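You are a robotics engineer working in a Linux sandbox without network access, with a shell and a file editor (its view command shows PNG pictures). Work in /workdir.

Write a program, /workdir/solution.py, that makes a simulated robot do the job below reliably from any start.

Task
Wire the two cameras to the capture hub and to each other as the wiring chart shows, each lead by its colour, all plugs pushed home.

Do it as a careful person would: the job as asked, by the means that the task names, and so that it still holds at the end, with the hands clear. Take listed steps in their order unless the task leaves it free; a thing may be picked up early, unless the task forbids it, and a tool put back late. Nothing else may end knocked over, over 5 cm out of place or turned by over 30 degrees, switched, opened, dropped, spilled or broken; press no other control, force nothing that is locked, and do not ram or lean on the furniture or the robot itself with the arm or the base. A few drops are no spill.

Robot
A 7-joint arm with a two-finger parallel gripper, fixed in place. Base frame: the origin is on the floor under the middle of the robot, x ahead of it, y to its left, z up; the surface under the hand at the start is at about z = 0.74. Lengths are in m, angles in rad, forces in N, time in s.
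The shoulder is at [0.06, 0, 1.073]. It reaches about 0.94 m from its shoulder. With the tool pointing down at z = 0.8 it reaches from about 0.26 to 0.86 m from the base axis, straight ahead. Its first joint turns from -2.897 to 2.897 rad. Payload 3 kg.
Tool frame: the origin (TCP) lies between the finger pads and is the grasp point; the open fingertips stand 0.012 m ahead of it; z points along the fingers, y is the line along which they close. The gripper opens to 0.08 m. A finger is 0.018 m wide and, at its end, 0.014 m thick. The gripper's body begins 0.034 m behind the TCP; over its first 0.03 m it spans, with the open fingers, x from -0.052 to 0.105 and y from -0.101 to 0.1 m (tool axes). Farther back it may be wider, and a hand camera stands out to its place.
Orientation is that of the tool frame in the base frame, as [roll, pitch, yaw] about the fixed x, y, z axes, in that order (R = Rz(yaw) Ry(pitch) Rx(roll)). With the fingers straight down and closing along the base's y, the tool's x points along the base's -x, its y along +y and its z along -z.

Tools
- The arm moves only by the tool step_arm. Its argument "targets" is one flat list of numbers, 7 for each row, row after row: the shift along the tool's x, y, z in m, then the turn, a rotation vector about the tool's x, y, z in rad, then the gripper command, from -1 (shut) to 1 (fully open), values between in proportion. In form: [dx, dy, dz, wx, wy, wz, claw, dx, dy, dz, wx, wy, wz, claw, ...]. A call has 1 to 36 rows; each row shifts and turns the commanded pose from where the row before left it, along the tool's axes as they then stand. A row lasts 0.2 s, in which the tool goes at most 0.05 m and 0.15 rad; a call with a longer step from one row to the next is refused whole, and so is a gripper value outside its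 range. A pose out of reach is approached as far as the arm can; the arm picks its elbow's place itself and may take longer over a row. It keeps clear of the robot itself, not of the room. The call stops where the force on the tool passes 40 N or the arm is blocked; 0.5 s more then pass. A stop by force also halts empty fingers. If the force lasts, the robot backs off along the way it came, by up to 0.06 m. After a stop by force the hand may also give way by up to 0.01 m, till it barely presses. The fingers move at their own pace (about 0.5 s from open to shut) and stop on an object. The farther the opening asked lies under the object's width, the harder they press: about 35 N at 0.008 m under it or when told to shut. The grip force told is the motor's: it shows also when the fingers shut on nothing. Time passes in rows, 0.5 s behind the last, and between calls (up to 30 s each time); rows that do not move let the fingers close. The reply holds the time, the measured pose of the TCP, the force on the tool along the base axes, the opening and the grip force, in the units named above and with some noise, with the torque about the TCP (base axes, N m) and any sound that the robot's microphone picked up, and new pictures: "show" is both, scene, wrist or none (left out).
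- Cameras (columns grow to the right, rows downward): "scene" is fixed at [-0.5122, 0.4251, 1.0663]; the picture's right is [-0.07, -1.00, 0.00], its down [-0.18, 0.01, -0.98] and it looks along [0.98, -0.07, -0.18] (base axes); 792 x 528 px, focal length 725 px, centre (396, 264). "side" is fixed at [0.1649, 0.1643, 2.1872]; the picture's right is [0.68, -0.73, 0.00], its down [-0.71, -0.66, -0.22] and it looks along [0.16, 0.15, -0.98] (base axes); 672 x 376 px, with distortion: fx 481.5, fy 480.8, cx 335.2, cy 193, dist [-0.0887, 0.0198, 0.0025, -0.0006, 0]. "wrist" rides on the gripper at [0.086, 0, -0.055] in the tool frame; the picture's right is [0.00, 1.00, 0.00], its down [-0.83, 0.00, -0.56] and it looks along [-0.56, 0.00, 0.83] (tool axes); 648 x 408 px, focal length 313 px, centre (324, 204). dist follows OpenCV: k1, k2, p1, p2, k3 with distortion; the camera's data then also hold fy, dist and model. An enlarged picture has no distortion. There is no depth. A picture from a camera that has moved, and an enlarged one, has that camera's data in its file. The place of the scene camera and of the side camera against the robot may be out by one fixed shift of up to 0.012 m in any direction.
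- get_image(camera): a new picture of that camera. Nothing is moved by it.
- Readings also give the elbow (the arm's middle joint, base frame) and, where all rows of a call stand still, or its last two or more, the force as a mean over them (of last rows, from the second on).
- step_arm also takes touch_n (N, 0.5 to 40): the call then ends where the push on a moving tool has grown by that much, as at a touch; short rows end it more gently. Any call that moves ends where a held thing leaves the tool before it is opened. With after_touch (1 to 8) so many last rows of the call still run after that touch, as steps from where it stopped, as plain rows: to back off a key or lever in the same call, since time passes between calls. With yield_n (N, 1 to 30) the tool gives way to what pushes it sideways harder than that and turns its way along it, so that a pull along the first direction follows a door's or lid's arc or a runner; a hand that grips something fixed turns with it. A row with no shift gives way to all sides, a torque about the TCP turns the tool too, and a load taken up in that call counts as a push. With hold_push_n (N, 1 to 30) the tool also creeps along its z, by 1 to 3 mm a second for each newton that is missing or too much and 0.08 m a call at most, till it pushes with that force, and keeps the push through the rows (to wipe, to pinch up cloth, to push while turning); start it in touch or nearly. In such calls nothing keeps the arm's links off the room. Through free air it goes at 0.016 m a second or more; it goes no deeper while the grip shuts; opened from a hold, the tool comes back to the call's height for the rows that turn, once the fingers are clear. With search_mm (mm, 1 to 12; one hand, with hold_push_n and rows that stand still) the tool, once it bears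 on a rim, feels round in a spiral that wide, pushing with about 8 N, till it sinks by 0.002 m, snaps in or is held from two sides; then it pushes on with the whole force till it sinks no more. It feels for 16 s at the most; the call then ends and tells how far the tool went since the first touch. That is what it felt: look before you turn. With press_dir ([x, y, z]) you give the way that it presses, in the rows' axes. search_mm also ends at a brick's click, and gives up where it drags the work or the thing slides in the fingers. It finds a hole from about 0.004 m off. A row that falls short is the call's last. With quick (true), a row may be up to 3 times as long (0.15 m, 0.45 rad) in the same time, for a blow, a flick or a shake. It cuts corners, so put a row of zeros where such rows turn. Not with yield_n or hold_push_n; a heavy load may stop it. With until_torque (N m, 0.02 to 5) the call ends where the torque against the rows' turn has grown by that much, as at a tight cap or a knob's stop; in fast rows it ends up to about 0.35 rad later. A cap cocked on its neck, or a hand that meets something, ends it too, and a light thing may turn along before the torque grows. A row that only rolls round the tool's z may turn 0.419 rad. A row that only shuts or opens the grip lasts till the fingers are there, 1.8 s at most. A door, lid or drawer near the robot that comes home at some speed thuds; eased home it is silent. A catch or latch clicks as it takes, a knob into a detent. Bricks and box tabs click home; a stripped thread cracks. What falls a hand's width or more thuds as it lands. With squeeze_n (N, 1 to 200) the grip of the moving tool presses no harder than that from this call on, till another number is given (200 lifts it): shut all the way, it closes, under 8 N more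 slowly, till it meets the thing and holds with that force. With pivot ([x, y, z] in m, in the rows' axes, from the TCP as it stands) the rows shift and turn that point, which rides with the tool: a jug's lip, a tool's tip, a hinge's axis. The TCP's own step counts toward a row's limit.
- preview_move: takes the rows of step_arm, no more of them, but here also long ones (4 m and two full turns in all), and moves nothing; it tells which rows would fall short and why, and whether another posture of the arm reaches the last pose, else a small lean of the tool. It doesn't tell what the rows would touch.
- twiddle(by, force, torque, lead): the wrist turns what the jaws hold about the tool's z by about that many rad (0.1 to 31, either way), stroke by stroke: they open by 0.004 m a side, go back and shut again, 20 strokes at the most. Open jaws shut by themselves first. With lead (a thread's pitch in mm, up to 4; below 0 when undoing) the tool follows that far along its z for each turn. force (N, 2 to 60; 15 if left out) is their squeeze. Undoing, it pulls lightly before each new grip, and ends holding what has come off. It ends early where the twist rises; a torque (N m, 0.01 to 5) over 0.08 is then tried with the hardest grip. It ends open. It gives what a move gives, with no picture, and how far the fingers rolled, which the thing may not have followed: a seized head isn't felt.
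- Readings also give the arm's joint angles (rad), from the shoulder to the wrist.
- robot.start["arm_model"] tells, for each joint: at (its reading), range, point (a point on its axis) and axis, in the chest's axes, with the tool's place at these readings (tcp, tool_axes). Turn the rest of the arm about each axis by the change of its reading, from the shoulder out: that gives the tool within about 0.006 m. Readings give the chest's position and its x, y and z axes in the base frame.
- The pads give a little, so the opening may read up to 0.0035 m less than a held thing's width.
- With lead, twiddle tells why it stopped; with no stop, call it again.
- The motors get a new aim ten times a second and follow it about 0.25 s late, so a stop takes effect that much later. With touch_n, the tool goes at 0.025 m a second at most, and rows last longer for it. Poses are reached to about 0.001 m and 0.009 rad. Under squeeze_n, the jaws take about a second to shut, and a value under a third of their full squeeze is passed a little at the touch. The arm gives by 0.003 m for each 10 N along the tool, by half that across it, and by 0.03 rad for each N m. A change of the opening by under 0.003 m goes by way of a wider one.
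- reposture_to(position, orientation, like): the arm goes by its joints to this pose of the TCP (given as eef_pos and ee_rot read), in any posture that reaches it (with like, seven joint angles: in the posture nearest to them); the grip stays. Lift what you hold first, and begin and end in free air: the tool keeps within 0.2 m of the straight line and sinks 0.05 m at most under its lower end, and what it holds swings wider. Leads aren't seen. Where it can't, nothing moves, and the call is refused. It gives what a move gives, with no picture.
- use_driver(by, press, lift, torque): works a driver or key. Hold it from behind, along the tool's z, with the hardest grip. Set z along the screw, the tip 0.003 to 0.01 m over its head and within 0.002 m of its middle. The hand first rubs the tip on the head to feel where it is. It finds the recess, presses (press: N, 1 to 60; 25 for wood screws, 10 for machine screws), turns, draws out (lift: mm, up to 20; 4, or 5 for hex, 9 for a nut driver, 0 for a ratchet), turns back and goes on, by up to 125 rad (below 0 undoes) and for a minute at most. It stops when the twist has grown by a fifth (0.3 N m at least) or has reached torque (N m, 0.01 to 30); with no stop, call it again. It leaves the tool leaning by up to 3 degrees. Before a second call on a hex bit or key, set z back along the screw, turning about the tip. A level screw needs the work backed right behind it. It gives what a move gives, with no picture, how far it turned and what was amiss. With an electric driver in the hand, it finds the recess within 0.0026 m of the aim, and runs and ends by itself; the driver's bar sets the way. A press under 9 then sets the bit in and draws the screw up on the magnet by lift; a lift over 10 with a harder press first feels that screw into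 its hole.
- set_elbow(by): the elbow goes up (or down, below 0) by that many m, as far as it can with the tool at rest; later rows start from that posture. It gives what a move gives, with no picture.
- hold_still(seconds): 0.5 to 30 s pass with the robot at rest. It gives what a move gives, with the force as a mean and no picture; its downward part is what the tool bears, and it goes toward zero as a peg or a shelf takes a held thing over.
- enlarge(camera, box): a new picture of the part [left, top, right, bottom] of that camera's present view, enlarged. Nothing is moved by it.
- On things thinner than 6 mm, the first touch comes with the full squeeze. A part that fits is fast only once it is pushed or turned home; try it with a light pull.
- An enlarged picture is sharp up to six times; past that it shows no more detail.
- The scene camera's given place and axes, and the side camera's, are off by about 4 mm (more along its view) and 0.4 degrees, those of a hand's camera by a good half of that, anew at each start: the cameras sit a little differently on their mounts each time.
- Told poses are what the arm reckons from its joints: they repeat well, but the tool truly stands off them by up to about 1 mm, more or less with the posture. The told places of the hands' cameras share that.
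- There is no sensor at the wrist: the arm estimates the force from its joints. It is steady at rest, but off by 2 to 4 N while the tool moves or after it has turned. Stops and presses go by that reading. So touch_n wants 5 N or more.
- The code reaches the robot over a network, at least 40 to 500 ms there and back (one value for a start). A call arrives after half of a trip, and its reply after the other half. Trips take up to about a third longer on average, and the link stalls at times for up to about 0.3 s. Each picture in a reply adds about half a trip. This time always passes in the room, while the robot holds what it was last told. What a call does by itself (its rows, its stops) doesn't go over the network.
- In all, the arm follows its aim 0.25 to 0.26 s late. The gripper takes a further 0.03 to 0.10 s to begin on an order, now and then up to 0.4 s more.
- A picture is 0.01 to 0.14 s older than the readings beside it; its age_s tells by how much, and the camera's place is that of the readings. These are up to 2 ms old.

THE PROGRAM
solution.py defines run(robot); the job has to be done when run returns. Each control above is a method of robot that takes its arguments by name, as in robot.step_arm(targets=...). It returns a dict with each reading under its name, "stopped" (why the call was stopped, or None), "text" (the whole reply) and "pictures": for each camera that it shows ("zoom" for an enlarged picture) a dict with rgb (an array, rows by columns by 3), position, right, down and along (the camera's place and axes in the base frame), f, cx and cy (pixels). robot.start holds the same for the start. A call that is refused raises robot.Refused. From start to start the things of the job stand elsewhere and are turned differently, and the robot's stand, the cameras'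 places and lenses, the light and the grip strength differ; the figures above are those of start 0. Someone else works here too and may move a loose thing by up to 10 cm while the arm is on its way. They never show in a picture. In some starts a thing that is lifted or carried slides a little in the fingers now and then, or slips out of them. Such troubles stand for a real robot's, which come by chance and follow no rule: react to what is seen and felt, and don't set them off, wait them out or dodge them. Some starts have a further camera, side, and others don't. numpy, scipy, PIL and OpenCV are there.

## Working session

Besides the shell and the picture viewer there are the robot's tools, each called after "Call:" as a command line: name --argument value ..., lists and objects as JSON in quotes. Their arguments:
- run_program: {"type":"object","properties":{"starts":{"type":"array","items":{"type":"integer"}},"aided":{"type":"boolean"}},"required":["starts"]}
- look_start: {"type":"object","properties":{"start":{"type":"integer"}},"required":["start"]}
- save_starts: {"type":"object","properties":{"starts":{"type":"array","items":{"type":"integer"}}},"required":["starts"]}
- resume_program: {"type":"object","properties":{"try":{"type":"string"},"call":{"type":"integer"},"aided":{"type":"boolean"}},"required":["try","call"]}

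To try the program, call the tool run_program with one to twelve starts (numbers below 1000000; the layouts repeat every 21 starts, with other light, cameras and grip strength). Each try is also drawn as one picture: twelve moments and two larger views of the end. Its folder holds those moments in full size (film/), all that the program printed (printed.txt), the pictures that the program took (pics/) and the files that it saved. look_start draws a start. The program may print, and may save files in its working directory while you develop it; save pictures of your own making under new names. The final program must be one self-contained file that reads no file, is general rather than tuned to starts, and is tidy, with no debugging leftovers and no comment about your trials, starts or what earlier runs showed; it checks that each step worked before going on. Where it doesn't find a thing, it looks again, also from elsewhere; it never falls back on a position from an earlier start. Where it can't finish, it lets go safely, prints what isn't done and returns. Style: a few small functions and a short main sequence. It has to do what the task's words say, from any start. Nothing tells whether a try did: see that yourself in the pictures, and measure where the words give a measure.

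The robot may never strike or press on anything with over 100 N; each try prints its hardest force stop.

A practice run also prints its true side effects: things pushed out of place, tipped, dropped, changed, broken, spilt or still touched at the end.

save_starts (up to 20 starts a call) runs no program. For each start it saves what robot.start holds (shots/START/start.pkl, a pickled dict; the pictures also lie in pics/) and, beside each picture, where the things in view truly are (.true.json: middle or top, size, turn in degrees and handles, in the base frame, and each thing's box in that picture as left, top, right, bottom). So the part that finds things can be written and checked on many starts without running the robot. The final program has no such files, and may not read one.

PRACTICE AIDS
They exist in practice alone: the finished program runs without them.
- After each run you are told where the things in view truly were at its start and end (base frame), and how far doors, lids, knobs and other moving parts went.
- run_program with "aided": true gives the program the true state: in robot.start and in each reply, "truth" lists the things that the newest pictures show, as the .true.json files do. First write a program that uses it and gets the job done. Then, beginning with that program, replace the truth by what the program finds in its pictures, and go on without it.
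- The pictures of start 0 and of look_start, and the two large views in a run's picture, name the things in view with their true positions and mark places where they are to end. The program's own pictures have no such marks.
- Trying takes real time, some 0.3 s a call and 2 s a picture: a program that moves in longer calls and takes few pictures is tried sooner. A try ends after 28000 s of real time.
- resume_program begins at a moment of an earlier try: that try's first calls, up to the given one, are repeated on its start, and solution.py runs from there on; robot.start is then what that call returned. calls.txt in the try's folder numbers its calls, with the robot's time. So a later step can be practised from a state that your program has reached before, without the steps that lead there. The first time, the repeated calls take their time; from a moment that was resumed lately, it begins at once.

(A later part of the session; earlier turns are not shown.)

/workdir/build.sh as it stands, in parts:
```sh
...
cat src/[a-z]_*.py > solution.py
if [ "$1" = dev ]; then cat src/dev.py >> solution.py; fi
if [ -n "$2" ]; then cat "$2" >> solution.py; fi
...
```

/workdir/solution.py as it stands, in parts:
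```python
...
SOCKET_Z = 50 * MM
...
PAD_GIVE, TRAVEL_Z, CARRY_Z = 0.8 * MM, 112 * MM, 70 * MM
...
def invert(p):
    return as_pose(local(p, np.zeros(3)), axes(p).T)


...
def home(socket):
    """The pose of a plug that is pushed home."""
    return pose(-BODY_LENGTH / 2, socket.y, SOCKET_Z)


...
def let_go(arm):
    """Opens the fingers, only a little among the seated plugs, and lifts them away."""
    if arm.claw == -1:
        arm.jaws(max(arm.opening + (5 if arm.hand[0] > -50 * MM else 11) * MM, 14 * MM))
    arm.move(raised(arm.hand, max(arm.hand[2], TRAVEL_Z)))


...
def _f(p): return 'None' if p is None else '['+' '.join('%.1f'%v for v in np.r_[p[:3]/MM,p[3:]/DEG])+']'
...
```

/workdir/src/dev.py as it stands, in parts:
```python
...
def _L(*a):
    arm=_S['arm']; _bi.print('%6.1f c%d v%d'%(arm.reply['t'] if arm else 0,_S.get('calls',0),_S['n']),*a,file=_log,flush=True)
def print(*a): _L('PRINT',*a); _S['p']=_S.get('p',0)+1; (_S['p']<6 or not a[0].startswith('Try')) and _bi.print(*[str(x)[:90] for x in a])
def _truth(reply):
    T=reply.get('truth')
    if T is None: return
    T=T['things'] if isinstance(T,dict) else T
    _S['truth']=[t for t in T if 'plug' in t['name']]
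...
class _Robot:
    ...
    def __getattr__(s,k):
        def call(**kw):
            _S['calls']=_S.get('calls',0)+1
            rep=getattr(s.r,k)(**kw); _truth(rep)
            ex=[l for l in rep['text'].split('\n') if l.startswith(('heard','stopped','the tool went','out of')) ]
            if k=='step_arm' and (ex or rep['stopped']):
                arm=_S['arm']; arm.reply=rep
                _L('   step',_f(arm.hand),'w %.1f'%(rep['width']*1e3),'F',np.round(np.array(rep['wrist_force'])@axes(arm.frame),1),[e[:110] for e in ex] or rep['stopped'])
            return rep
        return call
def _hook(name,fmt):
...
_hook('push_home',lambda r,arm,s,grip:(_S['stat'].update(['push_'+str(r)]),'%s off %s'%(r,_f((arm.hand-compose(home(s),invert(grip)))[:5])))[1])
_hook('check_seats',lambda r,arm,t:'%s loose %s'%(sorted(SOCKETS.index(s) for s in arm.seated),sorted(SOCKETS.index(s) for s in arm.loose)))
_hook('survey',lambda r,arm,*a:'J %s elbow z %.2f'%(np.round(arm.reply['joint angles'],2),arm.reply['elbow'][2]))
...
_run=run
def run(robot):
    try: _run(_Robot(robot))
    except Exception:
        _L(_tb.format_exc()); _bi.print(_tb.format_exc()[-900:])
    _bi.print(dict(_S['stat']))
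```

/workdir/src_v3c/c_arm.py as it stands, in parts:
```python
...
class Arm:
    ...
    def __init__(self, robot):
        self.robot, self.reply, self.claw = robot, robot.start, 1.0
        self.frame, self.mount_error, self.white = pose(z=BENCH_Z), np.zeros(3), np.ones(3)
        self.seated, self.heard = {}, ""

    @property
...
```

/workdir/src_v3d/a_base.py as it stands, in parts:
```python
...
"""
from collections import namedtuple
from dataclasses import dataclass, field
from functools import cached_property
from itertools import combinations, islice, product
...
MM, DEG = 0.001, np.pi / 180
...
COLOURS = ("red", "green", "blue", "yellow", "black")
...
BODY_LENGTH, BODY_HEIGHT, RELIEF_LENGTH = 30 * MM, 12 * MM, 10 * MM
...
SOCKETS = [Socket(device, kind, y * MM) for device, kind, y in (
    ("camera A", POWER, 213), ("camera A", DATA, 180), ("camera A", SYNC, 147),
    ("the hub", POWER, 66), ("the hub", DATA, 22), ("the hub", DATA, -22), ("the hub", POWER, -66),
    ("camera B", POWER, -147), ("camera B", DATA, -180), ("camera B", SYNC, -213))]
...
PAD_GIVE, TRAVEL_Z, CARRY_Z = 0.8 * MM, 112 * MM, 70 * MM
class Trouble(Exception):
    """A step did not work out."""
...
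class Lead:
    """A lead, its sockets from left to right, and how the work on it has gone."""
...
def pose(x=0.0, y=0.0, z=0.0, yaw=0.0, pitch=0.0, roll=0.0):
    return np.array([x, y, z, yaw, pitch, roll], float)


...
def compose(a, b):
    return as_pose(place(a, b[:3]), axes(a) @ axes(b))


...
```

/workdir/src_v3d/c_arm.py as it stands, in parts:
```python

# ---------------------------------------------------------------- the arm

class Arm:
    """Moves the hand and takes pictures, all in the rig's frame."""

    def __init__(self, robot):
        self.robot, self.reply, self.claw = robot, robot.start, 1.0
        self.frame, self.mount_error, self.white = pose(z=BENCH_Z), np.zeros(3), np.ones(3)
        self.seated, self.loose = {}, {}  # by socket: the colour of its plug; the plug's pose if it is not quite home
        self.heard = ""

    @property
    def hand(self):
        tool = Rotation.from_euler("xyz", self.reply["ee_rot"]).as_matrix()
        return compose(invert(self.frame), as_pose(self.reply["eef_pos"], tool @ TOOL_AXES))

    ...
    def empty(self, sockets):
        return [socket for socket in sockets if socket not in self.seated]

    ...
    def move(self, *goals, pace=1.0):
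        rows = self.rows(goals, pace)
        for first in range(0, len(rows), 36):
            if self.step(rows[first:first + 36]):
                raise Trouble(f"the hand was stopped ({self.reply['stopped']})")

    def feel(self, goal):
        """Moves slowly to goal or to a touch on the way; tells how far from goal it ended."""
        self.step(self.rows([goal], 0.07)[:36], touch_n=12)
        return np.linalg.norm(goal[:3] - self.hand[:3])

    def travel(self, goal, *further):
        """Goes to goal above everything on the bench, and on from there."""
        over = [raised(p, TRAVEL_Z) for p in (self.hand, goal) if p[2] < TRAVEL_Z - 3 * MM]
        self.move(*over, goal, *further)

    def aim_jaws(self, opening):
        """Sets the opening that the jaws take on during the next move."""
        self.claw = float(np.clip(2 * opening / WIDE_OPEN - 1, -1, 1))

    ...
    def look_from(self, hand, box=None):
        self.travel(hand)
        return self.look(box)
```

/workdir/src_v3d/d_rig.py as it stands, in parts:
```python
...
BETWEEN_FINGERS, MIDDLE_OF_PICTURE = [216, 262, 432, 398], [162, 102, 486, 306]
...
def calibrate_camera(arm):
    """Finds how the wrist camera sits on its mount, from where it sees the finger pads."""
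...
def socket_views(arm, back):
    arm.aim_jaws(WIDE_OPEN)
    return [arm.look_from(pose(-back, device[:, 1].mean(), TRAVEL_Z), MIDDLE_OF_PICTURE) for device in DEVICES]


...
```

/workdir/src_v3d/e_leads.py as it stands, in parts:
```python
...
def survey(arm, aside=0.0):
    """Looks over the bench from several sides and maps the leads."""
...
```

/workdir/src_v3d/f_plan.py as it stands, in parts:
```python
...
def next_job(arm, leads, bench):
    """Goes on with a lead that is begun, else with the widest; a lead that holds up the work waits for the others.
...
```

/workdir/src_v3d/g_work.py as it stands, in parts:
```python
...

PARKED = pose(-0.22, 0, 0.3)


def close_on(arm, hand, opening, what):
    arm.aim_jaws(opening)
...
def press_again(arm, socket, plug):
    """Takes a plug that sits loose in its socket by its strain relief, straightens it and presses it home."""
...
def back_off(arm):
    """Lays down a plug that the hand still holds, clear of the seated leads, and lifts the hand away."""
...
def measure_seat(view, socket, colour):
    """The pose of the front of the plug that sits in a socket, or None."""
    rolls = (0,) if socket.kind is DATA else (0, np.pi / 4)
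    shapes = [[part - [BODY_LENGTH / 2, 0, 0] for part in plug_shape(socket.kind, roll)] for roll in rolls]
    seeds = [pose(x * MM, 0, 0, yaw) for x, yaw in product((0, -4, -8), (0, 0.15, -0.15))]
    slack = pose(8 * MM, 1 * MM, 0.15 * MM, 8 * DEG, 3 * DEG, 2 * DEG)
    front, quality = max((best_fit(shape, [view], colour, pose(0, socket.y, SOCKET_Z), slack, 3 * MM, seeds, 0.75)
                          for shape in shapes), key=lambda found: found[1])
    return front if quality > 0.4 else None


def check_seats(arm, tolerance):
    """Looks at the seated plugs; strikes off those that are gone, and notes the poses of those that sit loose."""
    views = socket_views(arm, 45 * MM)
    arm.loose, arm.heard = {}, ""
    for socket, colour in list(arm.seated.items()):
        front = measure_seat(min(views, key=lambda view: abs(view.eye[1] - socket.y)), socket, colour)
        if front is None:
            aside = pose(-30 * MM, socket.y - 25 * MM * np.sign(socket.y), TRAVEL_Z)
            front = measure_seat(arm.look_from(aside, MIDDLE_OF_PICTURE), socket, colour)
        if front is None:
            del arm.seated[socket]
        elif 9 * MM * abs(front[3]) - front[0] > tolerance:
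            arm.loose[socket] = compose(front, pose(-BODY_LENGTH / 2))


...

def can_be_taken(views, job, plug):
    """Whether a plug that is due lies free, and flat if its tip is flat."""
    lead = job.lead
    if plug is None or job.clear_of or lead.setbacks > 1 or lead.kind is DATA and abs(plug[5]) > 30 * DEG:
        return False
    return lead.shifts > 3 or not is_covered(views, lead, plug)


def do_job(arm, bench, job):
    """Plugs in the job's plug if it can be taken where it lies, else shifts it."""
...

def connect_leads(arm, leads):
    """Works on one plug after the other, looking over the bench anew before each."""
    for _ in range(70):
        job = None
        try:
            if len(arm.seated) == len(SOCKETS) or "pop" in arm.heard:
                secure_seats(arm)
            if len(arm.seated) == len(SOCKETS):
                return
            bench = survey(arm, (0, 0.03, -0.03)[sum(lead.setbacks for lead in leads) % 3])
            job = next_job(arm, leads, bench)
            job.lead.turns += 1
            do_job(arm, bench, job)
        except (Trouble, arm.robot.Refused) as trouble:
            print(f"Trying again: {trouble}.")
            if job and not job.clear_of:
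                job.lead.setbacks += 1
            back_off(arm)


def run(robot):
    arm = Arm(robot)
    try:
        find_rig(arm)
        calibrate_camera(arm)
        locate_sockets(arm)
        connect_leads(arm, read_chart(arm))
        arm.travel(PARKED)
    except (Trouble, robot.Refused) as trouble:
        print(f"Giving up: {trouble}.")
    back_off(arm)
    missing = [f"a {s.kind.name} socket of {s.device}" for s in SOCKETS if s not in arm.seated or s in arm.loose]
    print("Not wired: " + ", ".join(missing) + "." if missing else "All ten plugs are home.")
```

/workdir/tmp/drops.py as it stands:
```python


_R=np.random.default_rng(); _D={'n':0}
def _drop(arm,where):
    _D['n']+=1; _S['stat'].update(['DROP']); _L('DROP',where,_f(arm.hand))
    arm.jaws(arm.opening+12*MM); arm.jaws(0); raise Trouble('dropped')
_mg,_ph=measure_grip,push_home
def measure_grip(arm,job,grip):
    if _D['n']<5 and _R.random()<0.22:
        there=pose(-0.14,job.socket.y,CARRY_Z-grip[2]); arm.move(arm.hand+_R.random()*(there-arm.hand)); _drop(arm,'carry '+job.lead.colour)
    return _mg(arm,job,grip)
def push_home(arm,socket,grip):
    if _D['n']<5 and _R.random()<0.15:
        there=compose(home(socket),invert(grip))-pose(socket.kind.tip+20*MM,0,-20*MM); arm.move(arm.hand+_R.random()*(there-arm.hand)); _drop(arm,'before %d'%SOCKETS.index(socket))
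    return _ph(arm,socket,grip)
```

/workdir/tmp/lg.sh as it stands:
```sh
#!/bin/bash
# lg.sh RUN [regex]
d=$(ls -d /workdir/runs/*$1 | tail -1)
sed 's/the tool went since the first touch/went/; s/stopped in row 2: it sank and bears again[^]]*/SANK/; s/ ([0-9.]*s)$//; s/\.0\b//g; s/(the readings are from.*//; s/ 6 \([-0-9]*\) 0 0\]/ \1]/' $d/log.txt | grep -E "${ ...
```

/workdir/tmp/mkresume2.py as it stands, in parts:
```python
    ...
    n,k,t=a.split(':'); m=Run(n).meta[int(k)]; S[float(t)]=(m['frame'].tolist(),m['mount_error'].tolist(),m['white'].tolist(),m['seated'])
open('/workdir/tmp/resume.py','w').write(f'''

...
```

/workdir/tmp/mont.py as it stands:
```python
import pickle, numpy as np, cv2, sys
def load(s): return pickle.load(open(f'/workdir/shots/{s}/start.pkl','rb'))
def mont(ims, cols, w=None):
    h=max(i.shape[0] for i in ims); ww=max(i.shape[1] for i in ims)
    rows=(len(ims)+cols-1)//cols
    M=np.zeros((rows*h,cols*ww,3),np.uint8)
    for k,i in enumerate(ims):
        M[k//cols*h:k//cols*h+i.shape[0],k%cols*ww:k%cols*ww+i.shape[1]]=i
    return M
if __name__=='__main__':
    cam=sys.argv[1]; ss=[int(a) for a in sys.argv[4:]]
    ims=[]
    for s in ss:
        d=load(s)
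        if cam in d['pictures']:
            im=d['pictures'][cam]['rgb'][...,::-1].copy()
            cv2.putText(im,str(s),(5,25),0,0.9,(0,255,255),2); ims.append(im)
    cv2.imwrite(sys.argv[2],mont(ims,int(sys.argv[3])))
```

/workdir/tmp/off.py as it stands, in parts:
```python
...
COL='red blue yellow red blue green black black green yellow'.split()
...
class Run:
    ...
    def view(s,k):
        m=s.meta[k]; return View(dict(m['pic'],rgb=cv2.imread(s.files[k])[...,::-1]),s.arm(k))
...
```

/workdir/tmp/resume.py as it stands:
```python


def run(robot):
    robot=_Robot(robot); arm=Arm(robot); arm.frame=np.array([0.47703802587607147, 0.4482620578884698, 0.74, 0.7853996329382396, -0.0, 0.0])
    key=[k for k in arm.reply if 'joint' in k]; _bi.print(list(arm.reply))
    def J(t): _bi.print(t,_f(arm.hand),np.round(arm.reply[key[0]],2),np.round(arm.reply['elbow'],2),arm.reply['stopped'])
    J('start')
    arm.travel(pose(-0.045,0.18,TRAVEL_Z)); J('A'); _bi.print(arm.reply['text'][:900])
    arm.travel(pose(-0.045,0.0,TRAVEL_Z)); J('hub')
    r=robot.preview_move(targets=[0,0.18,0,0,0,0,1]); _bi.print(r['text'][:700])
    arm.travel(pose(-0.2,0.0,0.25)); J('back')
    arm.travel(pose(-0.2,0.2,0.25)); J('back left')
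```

```bash
cd /workdir && for s in 202 210; do tmp/lg.sh 030_start$s 'survey|SHORT|limit|out of' | cut -c1-190; echo; done
```

```text
  36.6 c22 v11 survey J [-0.03  0.03  0.2   2.19 -0.05  0.97 -0.58] elbow z 1.39
  90.1 c51 v22 survey J [-0.04  0.03  0.22  2.18 -0.04  0.97 -0.58] elbow z 1.39
 144.7 c80 v33 survey J [ 0.58  0.05  0.83  2.18 -0.    0.96  0.63] elbow z 1.39
 202.3 c107 v42 survey J [ 0.46  0.06  0.96  2.18 -0.03  0.96  0.64] elbow z 1.39
 256.6 c136 v53 survey J [-0.45  0.04  0.62  2.18 -0.06  0.97 -0.57] elbow z 1.39
 312.7 c163 v62 survey J [-0.43  0.04  0.61  2.19 -0.07  0.96 -0.57] elbow z 1.39
 367 c190 v71 survey J [-0.57  0.04  0.75  2.18 -0.07  0.97 -0.56] elbow z 1.39
 425.2 c217 v80 survey J [-0.54  0.04  0.71  2.18 -0.07  0.97 -0.58] elbow z 1.39
 478 c244 v89 survey J [ 0.18  0.1   1.24  2.19 -0.07  0.96  0.68] elbow z 1.38
 537 c273 v100 survey J [ 0.34  0.08  1.08  2.18 -0.04  0.97  0.66] elbow z 1.39
 591.4 c300 v109 survey J [ 0.33  0.08  1.1   2.18 -0.05  0.97  0.67] elbow z 1.39
 648.6 c329 v120 survey J [-0.71  0.04  0.89  2.18 -0.09  0.97 -0.56] elbow z 1.39
 705.8 c356 v129 survey J [-0.64  0.04  0.82  2.19 -0.08  0.97 -0.56] elbow z 1.39
 762.2 c383 v138 survey J [-0.7   0.04  0.88  2.19 -0.08  0.97 -0.56] elbow z 1.39
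 815.9 c410 v147 survey J [ 0.03  0.19  1.41  2.18 -0.19  0.98  0.77] elbow z 1.38

  27.5 c22 v11 survey J [-0.11 -0.09  0.22  2.33 -0.02  0.95 -0.66] elbow z 1.40
  70.3 c51 v22 survey J [ 0.57 -0.12  0.88  2.32  0.16  0.94  0.57] elbow z 1.39
 112.2 c78 v31 survey J [ 0.29 -0.2   1.16  2.32  0.26  0.96  0.48] elbow z 1.39
 153.4 c107 v42 survey J [-0.68 -0.12  0.78  2.33  0.06  0.95 -0.72] elbow z 1.39
 194.2 c136 v53 survey J [-0.61 -0.12  0.71  2.33  0.05  0.94 -0.72] elbow z 1.39
 240.4 c165 v64 survey J [-0.94 -0.17  1.03  2.33  0.14  0.95 -0.78] elbow z 1.39
 290.1 c192 v73 survey J [-0.92 -0.16  1.02  2.33  0.12  0.95 -0.78] elbow z 1.39
 331.7 c219 v82 survey J [-0.91 -0.16  1.    2.33  0.13  0.95 -0.77] elbow z 1.39
 374.3 c246 v91 survey J [-0.93 -0.17  1.03  2.32  0.13  0.95 -0.78] elbow z 1.39
 413.6 c273 v100 survey J [ 0.06 -0.38  1.35  2.3   0.47  1.03  0.34] elbow z 1.37
 455.7 c300 v109 survey J [ 0.13 -0.29  1.3   2.31  0.37  0.99  0.41] elbow z 1.38
 494.1 c329 v120 survey J [-0.82 -0.14  0.92  2.33  0.1   0.95 -0.76] elbow z 1.39
 534 c356 v129 survey J [-0.95 -0.17  1.04  2.32  0.13  0.96 -0.78] elbow z 1.39
 577 c383 v138 survey J [-0.93 -0.17  1.03  2.33  0.14  0.94 -0.79] elbow z 1.39
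 616.9 c410 v147 survey J [ 0.02 -0.41  1.38  2.28  0.5   1.05  0.32] elbow z 1.37
```

```bash
cd /workdir && python - <<'EOF'
import numpy as np,re
for s in (202,210):
    T=[np.array([float(l.split()[1]) for l in open(f'runs/{r}_start{s}/calls.txt') if l[0].isdigit()]) for r in ('028','030')]
    K=[[l.split()[3] for l in open(f'runs/{r}_start{s}/calls.txt') if l[0].isdigit()] for r in ('028','030')]
    print(s,K[0]==K[1])
    d=[np.diff(t,prepend=0) for t in T]
    log=open(f'runs/030_start{s}/log.txt').read().split('\n')
    ev={}
    for l in log:
        m=re.match(r'\s*\S+ c(\d+) v\d+ +(\w+)(.*)',l)
        if m and m[2] in('step','close_on','push_home','measure_grip'): ev[int(m[1])]=m[2]+m[3][:50]
    for i in np.where(np.abs(d[0]-d[1])>0.55)[0]:
        if K[0][i]=='step_arm' and K[0][i-1]=='step_arm': print('  call',i+1,'%.1f vs %.1f'%(d[0][i],d[1][i]),ev.get(i+1,''),'| prev',ev.get(i,'')[:12],'| next',ev.get(i+2,'')[:12])
EOF
```

```text
202 False
  call 95 9.9 vs 8.9 push_home True off [0.3 -0.3 0.5 0.2 1.6] (0.0s) | prev  | next 
  call 151 5.4 vs 4.6 push_home True off [1.4 -0.4 -0.2 -0.2 2.6] (0.0s) | prev  | next 
  call 178 11.8 vs 4.2 push_home True off [0.1 -0.1 0.7 -0.1 1.5] (0.0s) | prev  | next 
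  call 205 4.3 vs 6.2 push_home True off [0.9 -0.1 0.4 -0.0 2.2] (0.0s) | prev  | next 
  call 252 3.0 vs 0.5  | prev  | next 
  call 254 2.2 vs 0.5  | prev  | next 
  call 258 1.8 vs 3.1  | prev  | next close_on off
  call 259 4.2 vs 2.0 close_on off [1.0 -1.1 0.9] w 2.4 (0.0s) | prev  | next 
  call 260 2.3 vs 4.2  | prev close_on off | next 
  call 262 2.6 vs 2.0  | prev  | next 
  call 285 3.2 vs 0.5 measure_grip [3.0 0.4 -8.2 -0.4 0.6] was [2.7 0.0 -8.6 -0.0 0. | prev  | next 
  call 287 6.0 vs 1.9  | prev  | next push_home Tr
  call 288 2.2 vs 4.2 push_home True off [0.0 -0.1 0.5 0.1 1.1] (0.0s) | prev  | next 
  call 316 3.6 vs 6.0  | prev close_on off | next 
  call 340 2.4 vs 3.0  | prev  | next measure_grip
  call 394 2.8 vs 3.5  | prev  | next measure_grip
  call 401 3.8 vs 3.0  | prev  | next 
210 False
  call 96 2.0 vs 1.4  | prev step [-185.8 | next 
  call 144 2.6 vs 0.1  | prev  | next 
  call 146 1.8 vs 0.1  | prev  | next 
  call 147 3.1 vs 1.4  | prev  | next 
  call 150 1.3 vs 2.5  | prev  | next close_on off
  call 151 5.2 vs 1.6 close_on off [0.5 0.1 -0.1] w 2.2 (0.0s) | prev  | next 
  call 152 1.6 vs 3.2  | prev close_on off | next 
  call 153 1.1 vs 2.0  | prev  | next 
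  call 154 2.2 vs 1.6  | prev  | next 
  call 171 2.6 vs 0.0  | prev  | next 
  call 172 1.6 vs 3.2  | prev  | next 
  call 173 1.7 vs 2.7  | prev  | next close_on off
  call 177 1.4 vs 0.0 measure_grip [2.0 0.1 -10.2 -0.0 6.1] was [1.8 0.0 -10.5 0.0 6 | prev  | next 
  call 178 9.5 vs 1.7  | prev measure_grip | next 
  call 180 1.2 vs 10.8 push_home True off [1.1 -0.1 0.8 0.0 2.4] (0.0s) | prev  | next 
  call 181 2.5 vs 1.6  | prev push_home Tr | next 
  call 204 2.7 vs 0.1 measure_grip [2.4 0.2 -12.6 -0.1 7.1] was [2.4 0.0 -12.5 -0.0  | prev  | next 
  call 206 3.8 vs 1.3  | prev  | next push_home Tr
  call 207 1.8 vs 4.1 push_home True off [0.7 0.3 0.6 -0.1 1.9] (0.0s) | prev  | next 
  call 230 2.7 vs 2.0  | prev  | next measure_grip
  call 314 3.4 vs 2.6  | prev  | next close_on off
  call 315 0.8 vs 1.6 close_on off [0.7 0.3 0.6] w 2.9 (0.0s) | prev  | next 
  call 316 5.0 vs 4.1  | prev close_on off | next 
  call 344 4.7 vs 4.1 push_home True off [0.4 -0.1 -0.0 -0.3 1.2] (0.0s) | prev  | next 
  call 394 2.3 vs 2.9  | prev  | next measure_grip
```

```bash
cd /workdir && cat > tmp/t14.py <<'EOF'
# shortfall of socket/chart views; seat quality on empty sockets
exec(open('/workdir/tmp/off.py').read())
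import re
_bf=best_fit; Q=[]
def best_fit(*a):
    r=_bf(*a); Q.append(r[1]); return r
res={c:[] for c in COLOURS}; short=[]
for d in sorted(glob.glob('/workdir/runs/02[056]_*')):
    R=Run(os.path.basename(d)); M=R.meta
    short.append((max(abs(M[2+i]['hand'][0]+0.045) for i in range(3))/MM,np.linalg.norm(M[5]['hand'][:3]-[-0.02,0,0.335])/MM,d[-3:]))
    for k in (2,3,4):
        M[k]['frame'],M[k]['mount_error']=M[5]['frame'],M[5]['mount_error']
    views=[R.view(k) for k in (2,3,4)]
    for s,c in zip(SOCKETS,COL):
        Q.clear(); measure_seat(min(views,key=lambda v:abs(v.eye[1]-s.y)),s,c); res[c].append(max(Q))
print('socket views short',sorted(short)[-3:],'chart',sorted(short,key=lambda s:s[1])[-3:])
for c in res: print(c,np.sort(res[c])[::-1][:6])
seen={c:[] for c in COLOURS}
for d in sorted(glob.glob('/workdir/runs/02[056]_*')):
    best={}
    for m in re.finditer(r'c(\d+) v\d+ best_fit seat (\w+) y(\S+) \[.*\] q (\S+)',open(d+'/log.txt').read()): best[m[1],m[2],m[3]]=max(best.get((m[1],m[2],m[3]),0),float(m[4]))
    for (_,c,_),q in best.items(): seen[c].append(q)
for c in seen: print('seated',c,np.sort(seen[c])[:6])
EOF
time python tmp/t14.py
```

```text
socket views short [(np.float64(1.3745735202279201), np.float64(0.8032600109700643), '147'), (np.float64(1.381589182139889), np.float64(1.053390530715447), 't95'), (np.float64(1.5389529591173927), np.float64(1.567084162965605), '149')] chart [(np.float64(0.5967560609227568), np.float64(1.6462939645777408), '145'), (np.float64(1.22560159387948), np.float64(1.6480275095731043), 't77'), (np.float64(0.632264586141365), np.float64(1.9102590454308919), '134')]
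red [0.19 0.16 0.15 0.15 0.14 0.09]
green [0.15 0.12 0.07 0.05 0.03 0.02]
blue [0.19 0.16 0.15 0.15 0.14 0.14]
yellow [0.21 0.17 0.05 0.05 0.05 0.05]
black [0.3  0.28 0.24 0.22 0.22 0.21]
seated red [0.79 0.93 0.93 0.93 0.93 0.93]
seated green [0.89 0.92 0.93 0.93 0.93 0.93]
seated blue [0.12 0.93 0.93 0.93 0.94 0.94]
seated yellow [0.8  0.82 0.93 0.93 0.94 0.94]
seated black [0.69 0.69 0.69 0.69 0.7  0.7 ]
real	1m19.543s
user	1m18.800s
sys	0m0.135s
```

```bash
cd /workdir && python - <<'EOF'
def edit(p,*pairs):
    s=open(p).read()
    for a,b in pairs:
        assert s.count(a)==1,(p,a)
        s=s.replace(a,b)
    open(p,'w').write(s)
edit('src/a_base.py',
('from collections import namedtuple\n','from collections import namedtuple\nfrom contextlib import suppress\n'))
edit('src/c_arm.py',
('''# ---------------------------------------------------------------- the arm

''','''# ---------------------------------------------------------------- the arm

PARKED = pose(-0.22, 0, 0.3)


'''),
('''        self.seated, self.loose = {}, {}  # by socket: the colour of its plug; the plug's pose if it is not quite home
        self.heard = ""
''','''        self.seated, self.heard = {}, ""
'''),
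('''                raise Trouble(f"the hand was stopped ({self.reply['stopped']})")
''','''                raise Trouble(f"the hand was stopped ({self.reply['stopped']})")
        if np.linalg.norm(goals[-1][:3] - self.hand[:3]) > 30 * MM:
            raise Trouble("the hand falls short of its goal")
'''),
('''    def aim_jaws(self, opening):''','''    def restore_posture(self):
        """Over many moves the upper arm winds toward the joints' ends; this unwinds it, high over the bench."""
        first = self.robot.start["joint angles"]
        if abs(self.reply["joint angles"][2] - first[2]) > 0.7:
            with suppress(Trouble, self.robot.Refused):
                self.travel(PARKED)
                self.reply = self.robot.reposture_to(position=self.reply["eef_pos"], orientation=self.reply["ee_rot"],
                                                     like=first)

    def aim_jaws(self, opening):'''))
s=open('src/g_work.py').read()
edit('src/g_work.py',
('''PARKED = pose(-0.22, 0, 0.3)


''',''),
('return front if quality > 0.4 else None','return front if quality > 0.5 else None'),
(s[s.index('def check_seats'):s.index('def can_be_taken')],'''def check_seats(arm, leads, tolerance):
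    """Looks at the sockets and notes anew whose plugs are home; tells the poses of the plugs that sit loose."""
    views, seated, loose = socket_views(arm, 45 * MM), {}, {}
    for socket, colour in ((socket, lead.colour) for lead in leads for socket in lead.sockets):
        front = measure_seat(min(views, key=lambda view: abs(view.eye[1] - socket.y)), socket, colour)
        if front is None and socket in arm.seated:
            aside = pose(-30 * MM, socket.y - 25 * MM * np.sign(socket.y), TRAVEL_Z)
            front = measure_seat(arm.look_from(aside, MIDDLE_OF_PICTURE), socket, colour)
        if front is None:
            continue
        if 9 * MM * abs(front[3]) - front[0] < tolerance:
            seated[socket] = colour
        else:
            loose[socket] = compose(front, pose(-BODY_LENGTH / 2))
    arm.seated, arm.heard = seated, ""
    return loose


def secure_seats(arm, leads):
    """Presses home again whatever has worked loose; a plug that stays loose counts as not plugged in."""
    loose = check_seats(arm, leads, 1.1 * MM)
    for tolerance in (1.5 * MM, 1.5 * MM, 1.8 * MM):
        if not loose:
            return
        for socket, plug in loose.items():
            press_again(arm, socket, plug)
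        loose = check_seats(arm, leads, tolerance)


'''),
(s[s.index('def connect_leads'):s.index('def run(robot)')],'''def connect_leads(arm, leads):
    """Works on one plug after the other, looking over the bench anew before each.

    The sockets are checked after a job has gone wrong or a plug has popped out, and at the end.
    """
    job_failed = False
    for _ in range(70):
        job = None
        try:
            arm.restore_posture()
            if job_failed or "pop" in arm.heard or not arm.empty(SOCKETS):
                secure_seats(arm, leads)
            if not arm.empty(SOCKETS):
                return
            bench = survey(arm, (0, 0.03, -0.03)[sum(lead.setbacks for lead in leads) % 3])
            job = next_job(arm, leads, bench)
            job.lead.turns += 1
            do_job(arm, bench, job)
            job_failed = False
        except (Trouble, arm.robot.Refused) as trouble:
            print(f"Trying again: {trouble}.")
            job_failed = job is not None
            if job_failed and not job.clear_of:
                job.lead.setbacks += 1
            back_off(arm)


'''),
('for s in SOCKETS if s not in arm.seated or s in arm.loose]','for s in arm.empty(SOCKETS)]'))
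edit('src/dev.py',
("_hook('check_seats',lambda r,arm,t:'%s loose %s'%(sorted(SOCKETS.index(s) for s in arm.seated),sorted(SOCKETS.index(s) for s in arm.loose)))",
 "_hook('check_seats',lambda r,arm,*a:'%s loose %s'%(sorted(SOCKETS.index(s) for s in arm.seated),sorted(SOCKETS.index(s) for s in r)))"),
("            return rep\n","""            if k=='reposture_to':
                arm=_S['arm']; _L('reposture',np.round(arm.reply['joint angles'],2),'->',np.round(rep['joint angles'],2),'moved %.1f'%(np.linalg.norm(np.subtract(rep['eef_pos'],arm.reply['eef_pos']))/MM),'dt %.1f'%(rep['t']-arm.reply['t']),rep['stopped']); _S['stat'].update(['repo'])
            return rep\n"""),
("            rep=getattr(s.r,k)(**kw); _truth(rep)\n","""            try: rep=getattr(s.r,k)(**kw)
            except s.Refused as e: _L('REFUSED',k,e); raise
            _truth(rep)
"""))
EOF
python - <<'EOF'
exec(open('/workdir/tmp/off.py').read())
m=Run('026_start145').meta[-1]
open('/workdir/tmp/resume.py','w').write(f'''

def run(robot):
    robot=_Robot(robot); arm=Arm(robot); COL={COL!r}
    robot.start=dict(robot.start); robot.start["joint angles"]=[0.66986, -0.21956, 0.02042, 2.22704, 0.00471, 1.13394, 0.68766]
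    arm.frame=np.array({m['frame'].tolist()})
    leads=[Lead(c,[s for s,k in zip(SOCKETS,COL) if k==c],SOCKETS[COL.index(c)].kind) for c in dict.fromkeys(COL)]
    _bi.print(type(arm.reply['eef_pos']),type(arm.reply['joint angles']))
    arm.restore_posture(); arm.white=np.array({m['white'].tolist()}); calibrate_camera(arm)
    _bi.print(len(check_seats(arm,leads,3*MM)),len(arm.seated)); _bi.print(open('log.txt').read()[:400])
''')
EOF
./build.sh dev tmp/resume.py
```

```text
1179 solution.py
```

Call:
resume_program --try "028_start208" --call 456 --aided true

```text
start 208: the program ran to its end; ended at 699 s after 10 calls; force stops 0; side effects: none; picture: runs/031_start208/film.png
truly, at the start (base frame, m): red lead middle [0.069, 0.477, 0.741]; red plug middle [0.104, 0.574, 0.746], turned -47.0 degrees; red plug middle [0.169, 0.506, 0.746], turned -46.0 degrees; blue lead middle [0.185, 0.553, 0.743]; blue plug middle [0.232, 0.668, 0.746], turned -70.0 degrees; blue plug middle [0.268, 0.564, 0.746], turned -71.0 degrees; yellow lead middle [0.284, 0.325, 0.743]; yellow plug middle [0.361, 0.491, 0.746], turned -74.0 degrees; yellow plug middle [0.428, 0.222, 0.746], turned -74.0 degrees; green lead middle [0.413, 0.203, 0.743]; green plug middle [0.423, 0.312, 0.746], turned -35.0 degrees; green plug middle [0.513, 0.248, 0.746], turned -35.0 degrees; black lead middle [0.635, 0.153, 0.743]; black plug middle [0.7, 0.233, 0.746], turned -65.0 degrees; black plug middle [0.738, 0.15, 0.746], turned -65.0 degrees
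truly, at the end (base frame, m): red lead middle [0.308, 0.476, 0.772]; red plug middle [0.316, 0.589, 0.79], turned -45.0 degrees; red plug middle [0.42, 0.485, 0.79], turned -45.0 degrees; blue lead middle [0.352, 0.437, 0.767]; blue plug middle [0.339, 0.565, 0.79], turned -44.0 degrees; blue plug middle [0.451, 0.454, 0.79], turned -45.0 degrees; yellow lead middle [0.431, 0.351, 0.759]; yellow plug middle [0.364, 0.544, 0.79], turned -45.0 degrees; yellow plug middle [0.619, 0.289, 0.79], turned -45.0 degrees; green lead middle [0.475, 0.304, 0.772]; green plug middle [0.482, 0.422, 0.79], turned -45.0 degrees; green plug middle [0.594, 0.31, 0.79], turned -44.0 degrees; black lead middle [0.477, 0.299, 0.774]; black plug middle [0.513, 0.392, 0.79], turned -45.0 degrees; black plug middle [0.57, 0.334, 0.79], turned -45.0 degrees; wiring chart middle [0.607, 0.661, 0.873], turned -48.0 degrees
<class 'list'> <class 'list'>
0 10
 688.4 c2 v0 reposture [ 1.96 -0.85 -1.01  2.55 -0.74  1.24  0.65] -> [ 1.23 -0.47 -0.38  2.6  -0.2   0.99  0.22] moved 0.7 dt 1.9 None
 692.1 c4 v1 calibrate_camera [ 0.6 -1.4  2.4] q 0.67 white [1.03 1.01 0.95] (0.8s)
 698.8 c10 v4 best_fit seat red y213 [1.1 -0.2 -0.0 -0.1 -0.1 -0.1] q 0.94 (0.0s)
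 698.8 c10 v4 best_fit seat red y213 [0.2 0.1 -0.0 0.2 -0.4 -0.1] q 0.70 (0.2s)
 698.8 c10 v4 best
```

```bash
cd /workdir && python - <<'EOF'
p='src/c_arm.py'; s=open(p).read()
a=s[s.index("            with suppress(Trouble"):s.index("    def aim_jaws")]
b='''            self.travel(PARKED)
            with suppress(self.robot.Refused):
                self.reply = self.robot.reposture_to(position=self.reply["eef_pos"], orientation=self.reply["ee_rot"],
                                                     like=first)

'''
open(p,'w').write(s.replace(a,b))
EOF
cp tmp/drops.py tmp/drops2.py && cat >> tmp/drops2.py <<'EOF'
_ph2=push_home
def push_home(arm,socket,grip):
    if _D.get('h',0)<1 and _R.random()<0.2:
        _D['h']=1; goal=compose(home(socket),invert(grip)); before=goal-pose(socket.kind.tip+10*MM)
        arm.move(before+pose(-10*MM,0,CARRY_Z-SOCKET_Z),before); arm.feel(goal-pose(_R.uniform(3,7)*MM))
        _S['stat'].update(['HALF']); _L('HALF',SOCKETS.index(socket),_f(arm.hand-goal)); let_go(arm); raise Trouble('half')
    return _ph2(arm,socket,grip)
EOF
sed -i "s/_D\['n'\]<5/_D['n']<2/g" tmp/drops2.py && ./build.sh dev tmp/drops2.py && sed -i 's/for _ in range(70):/for _ in range(45):/' solution.py
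```

```text
1191 solution.py
```

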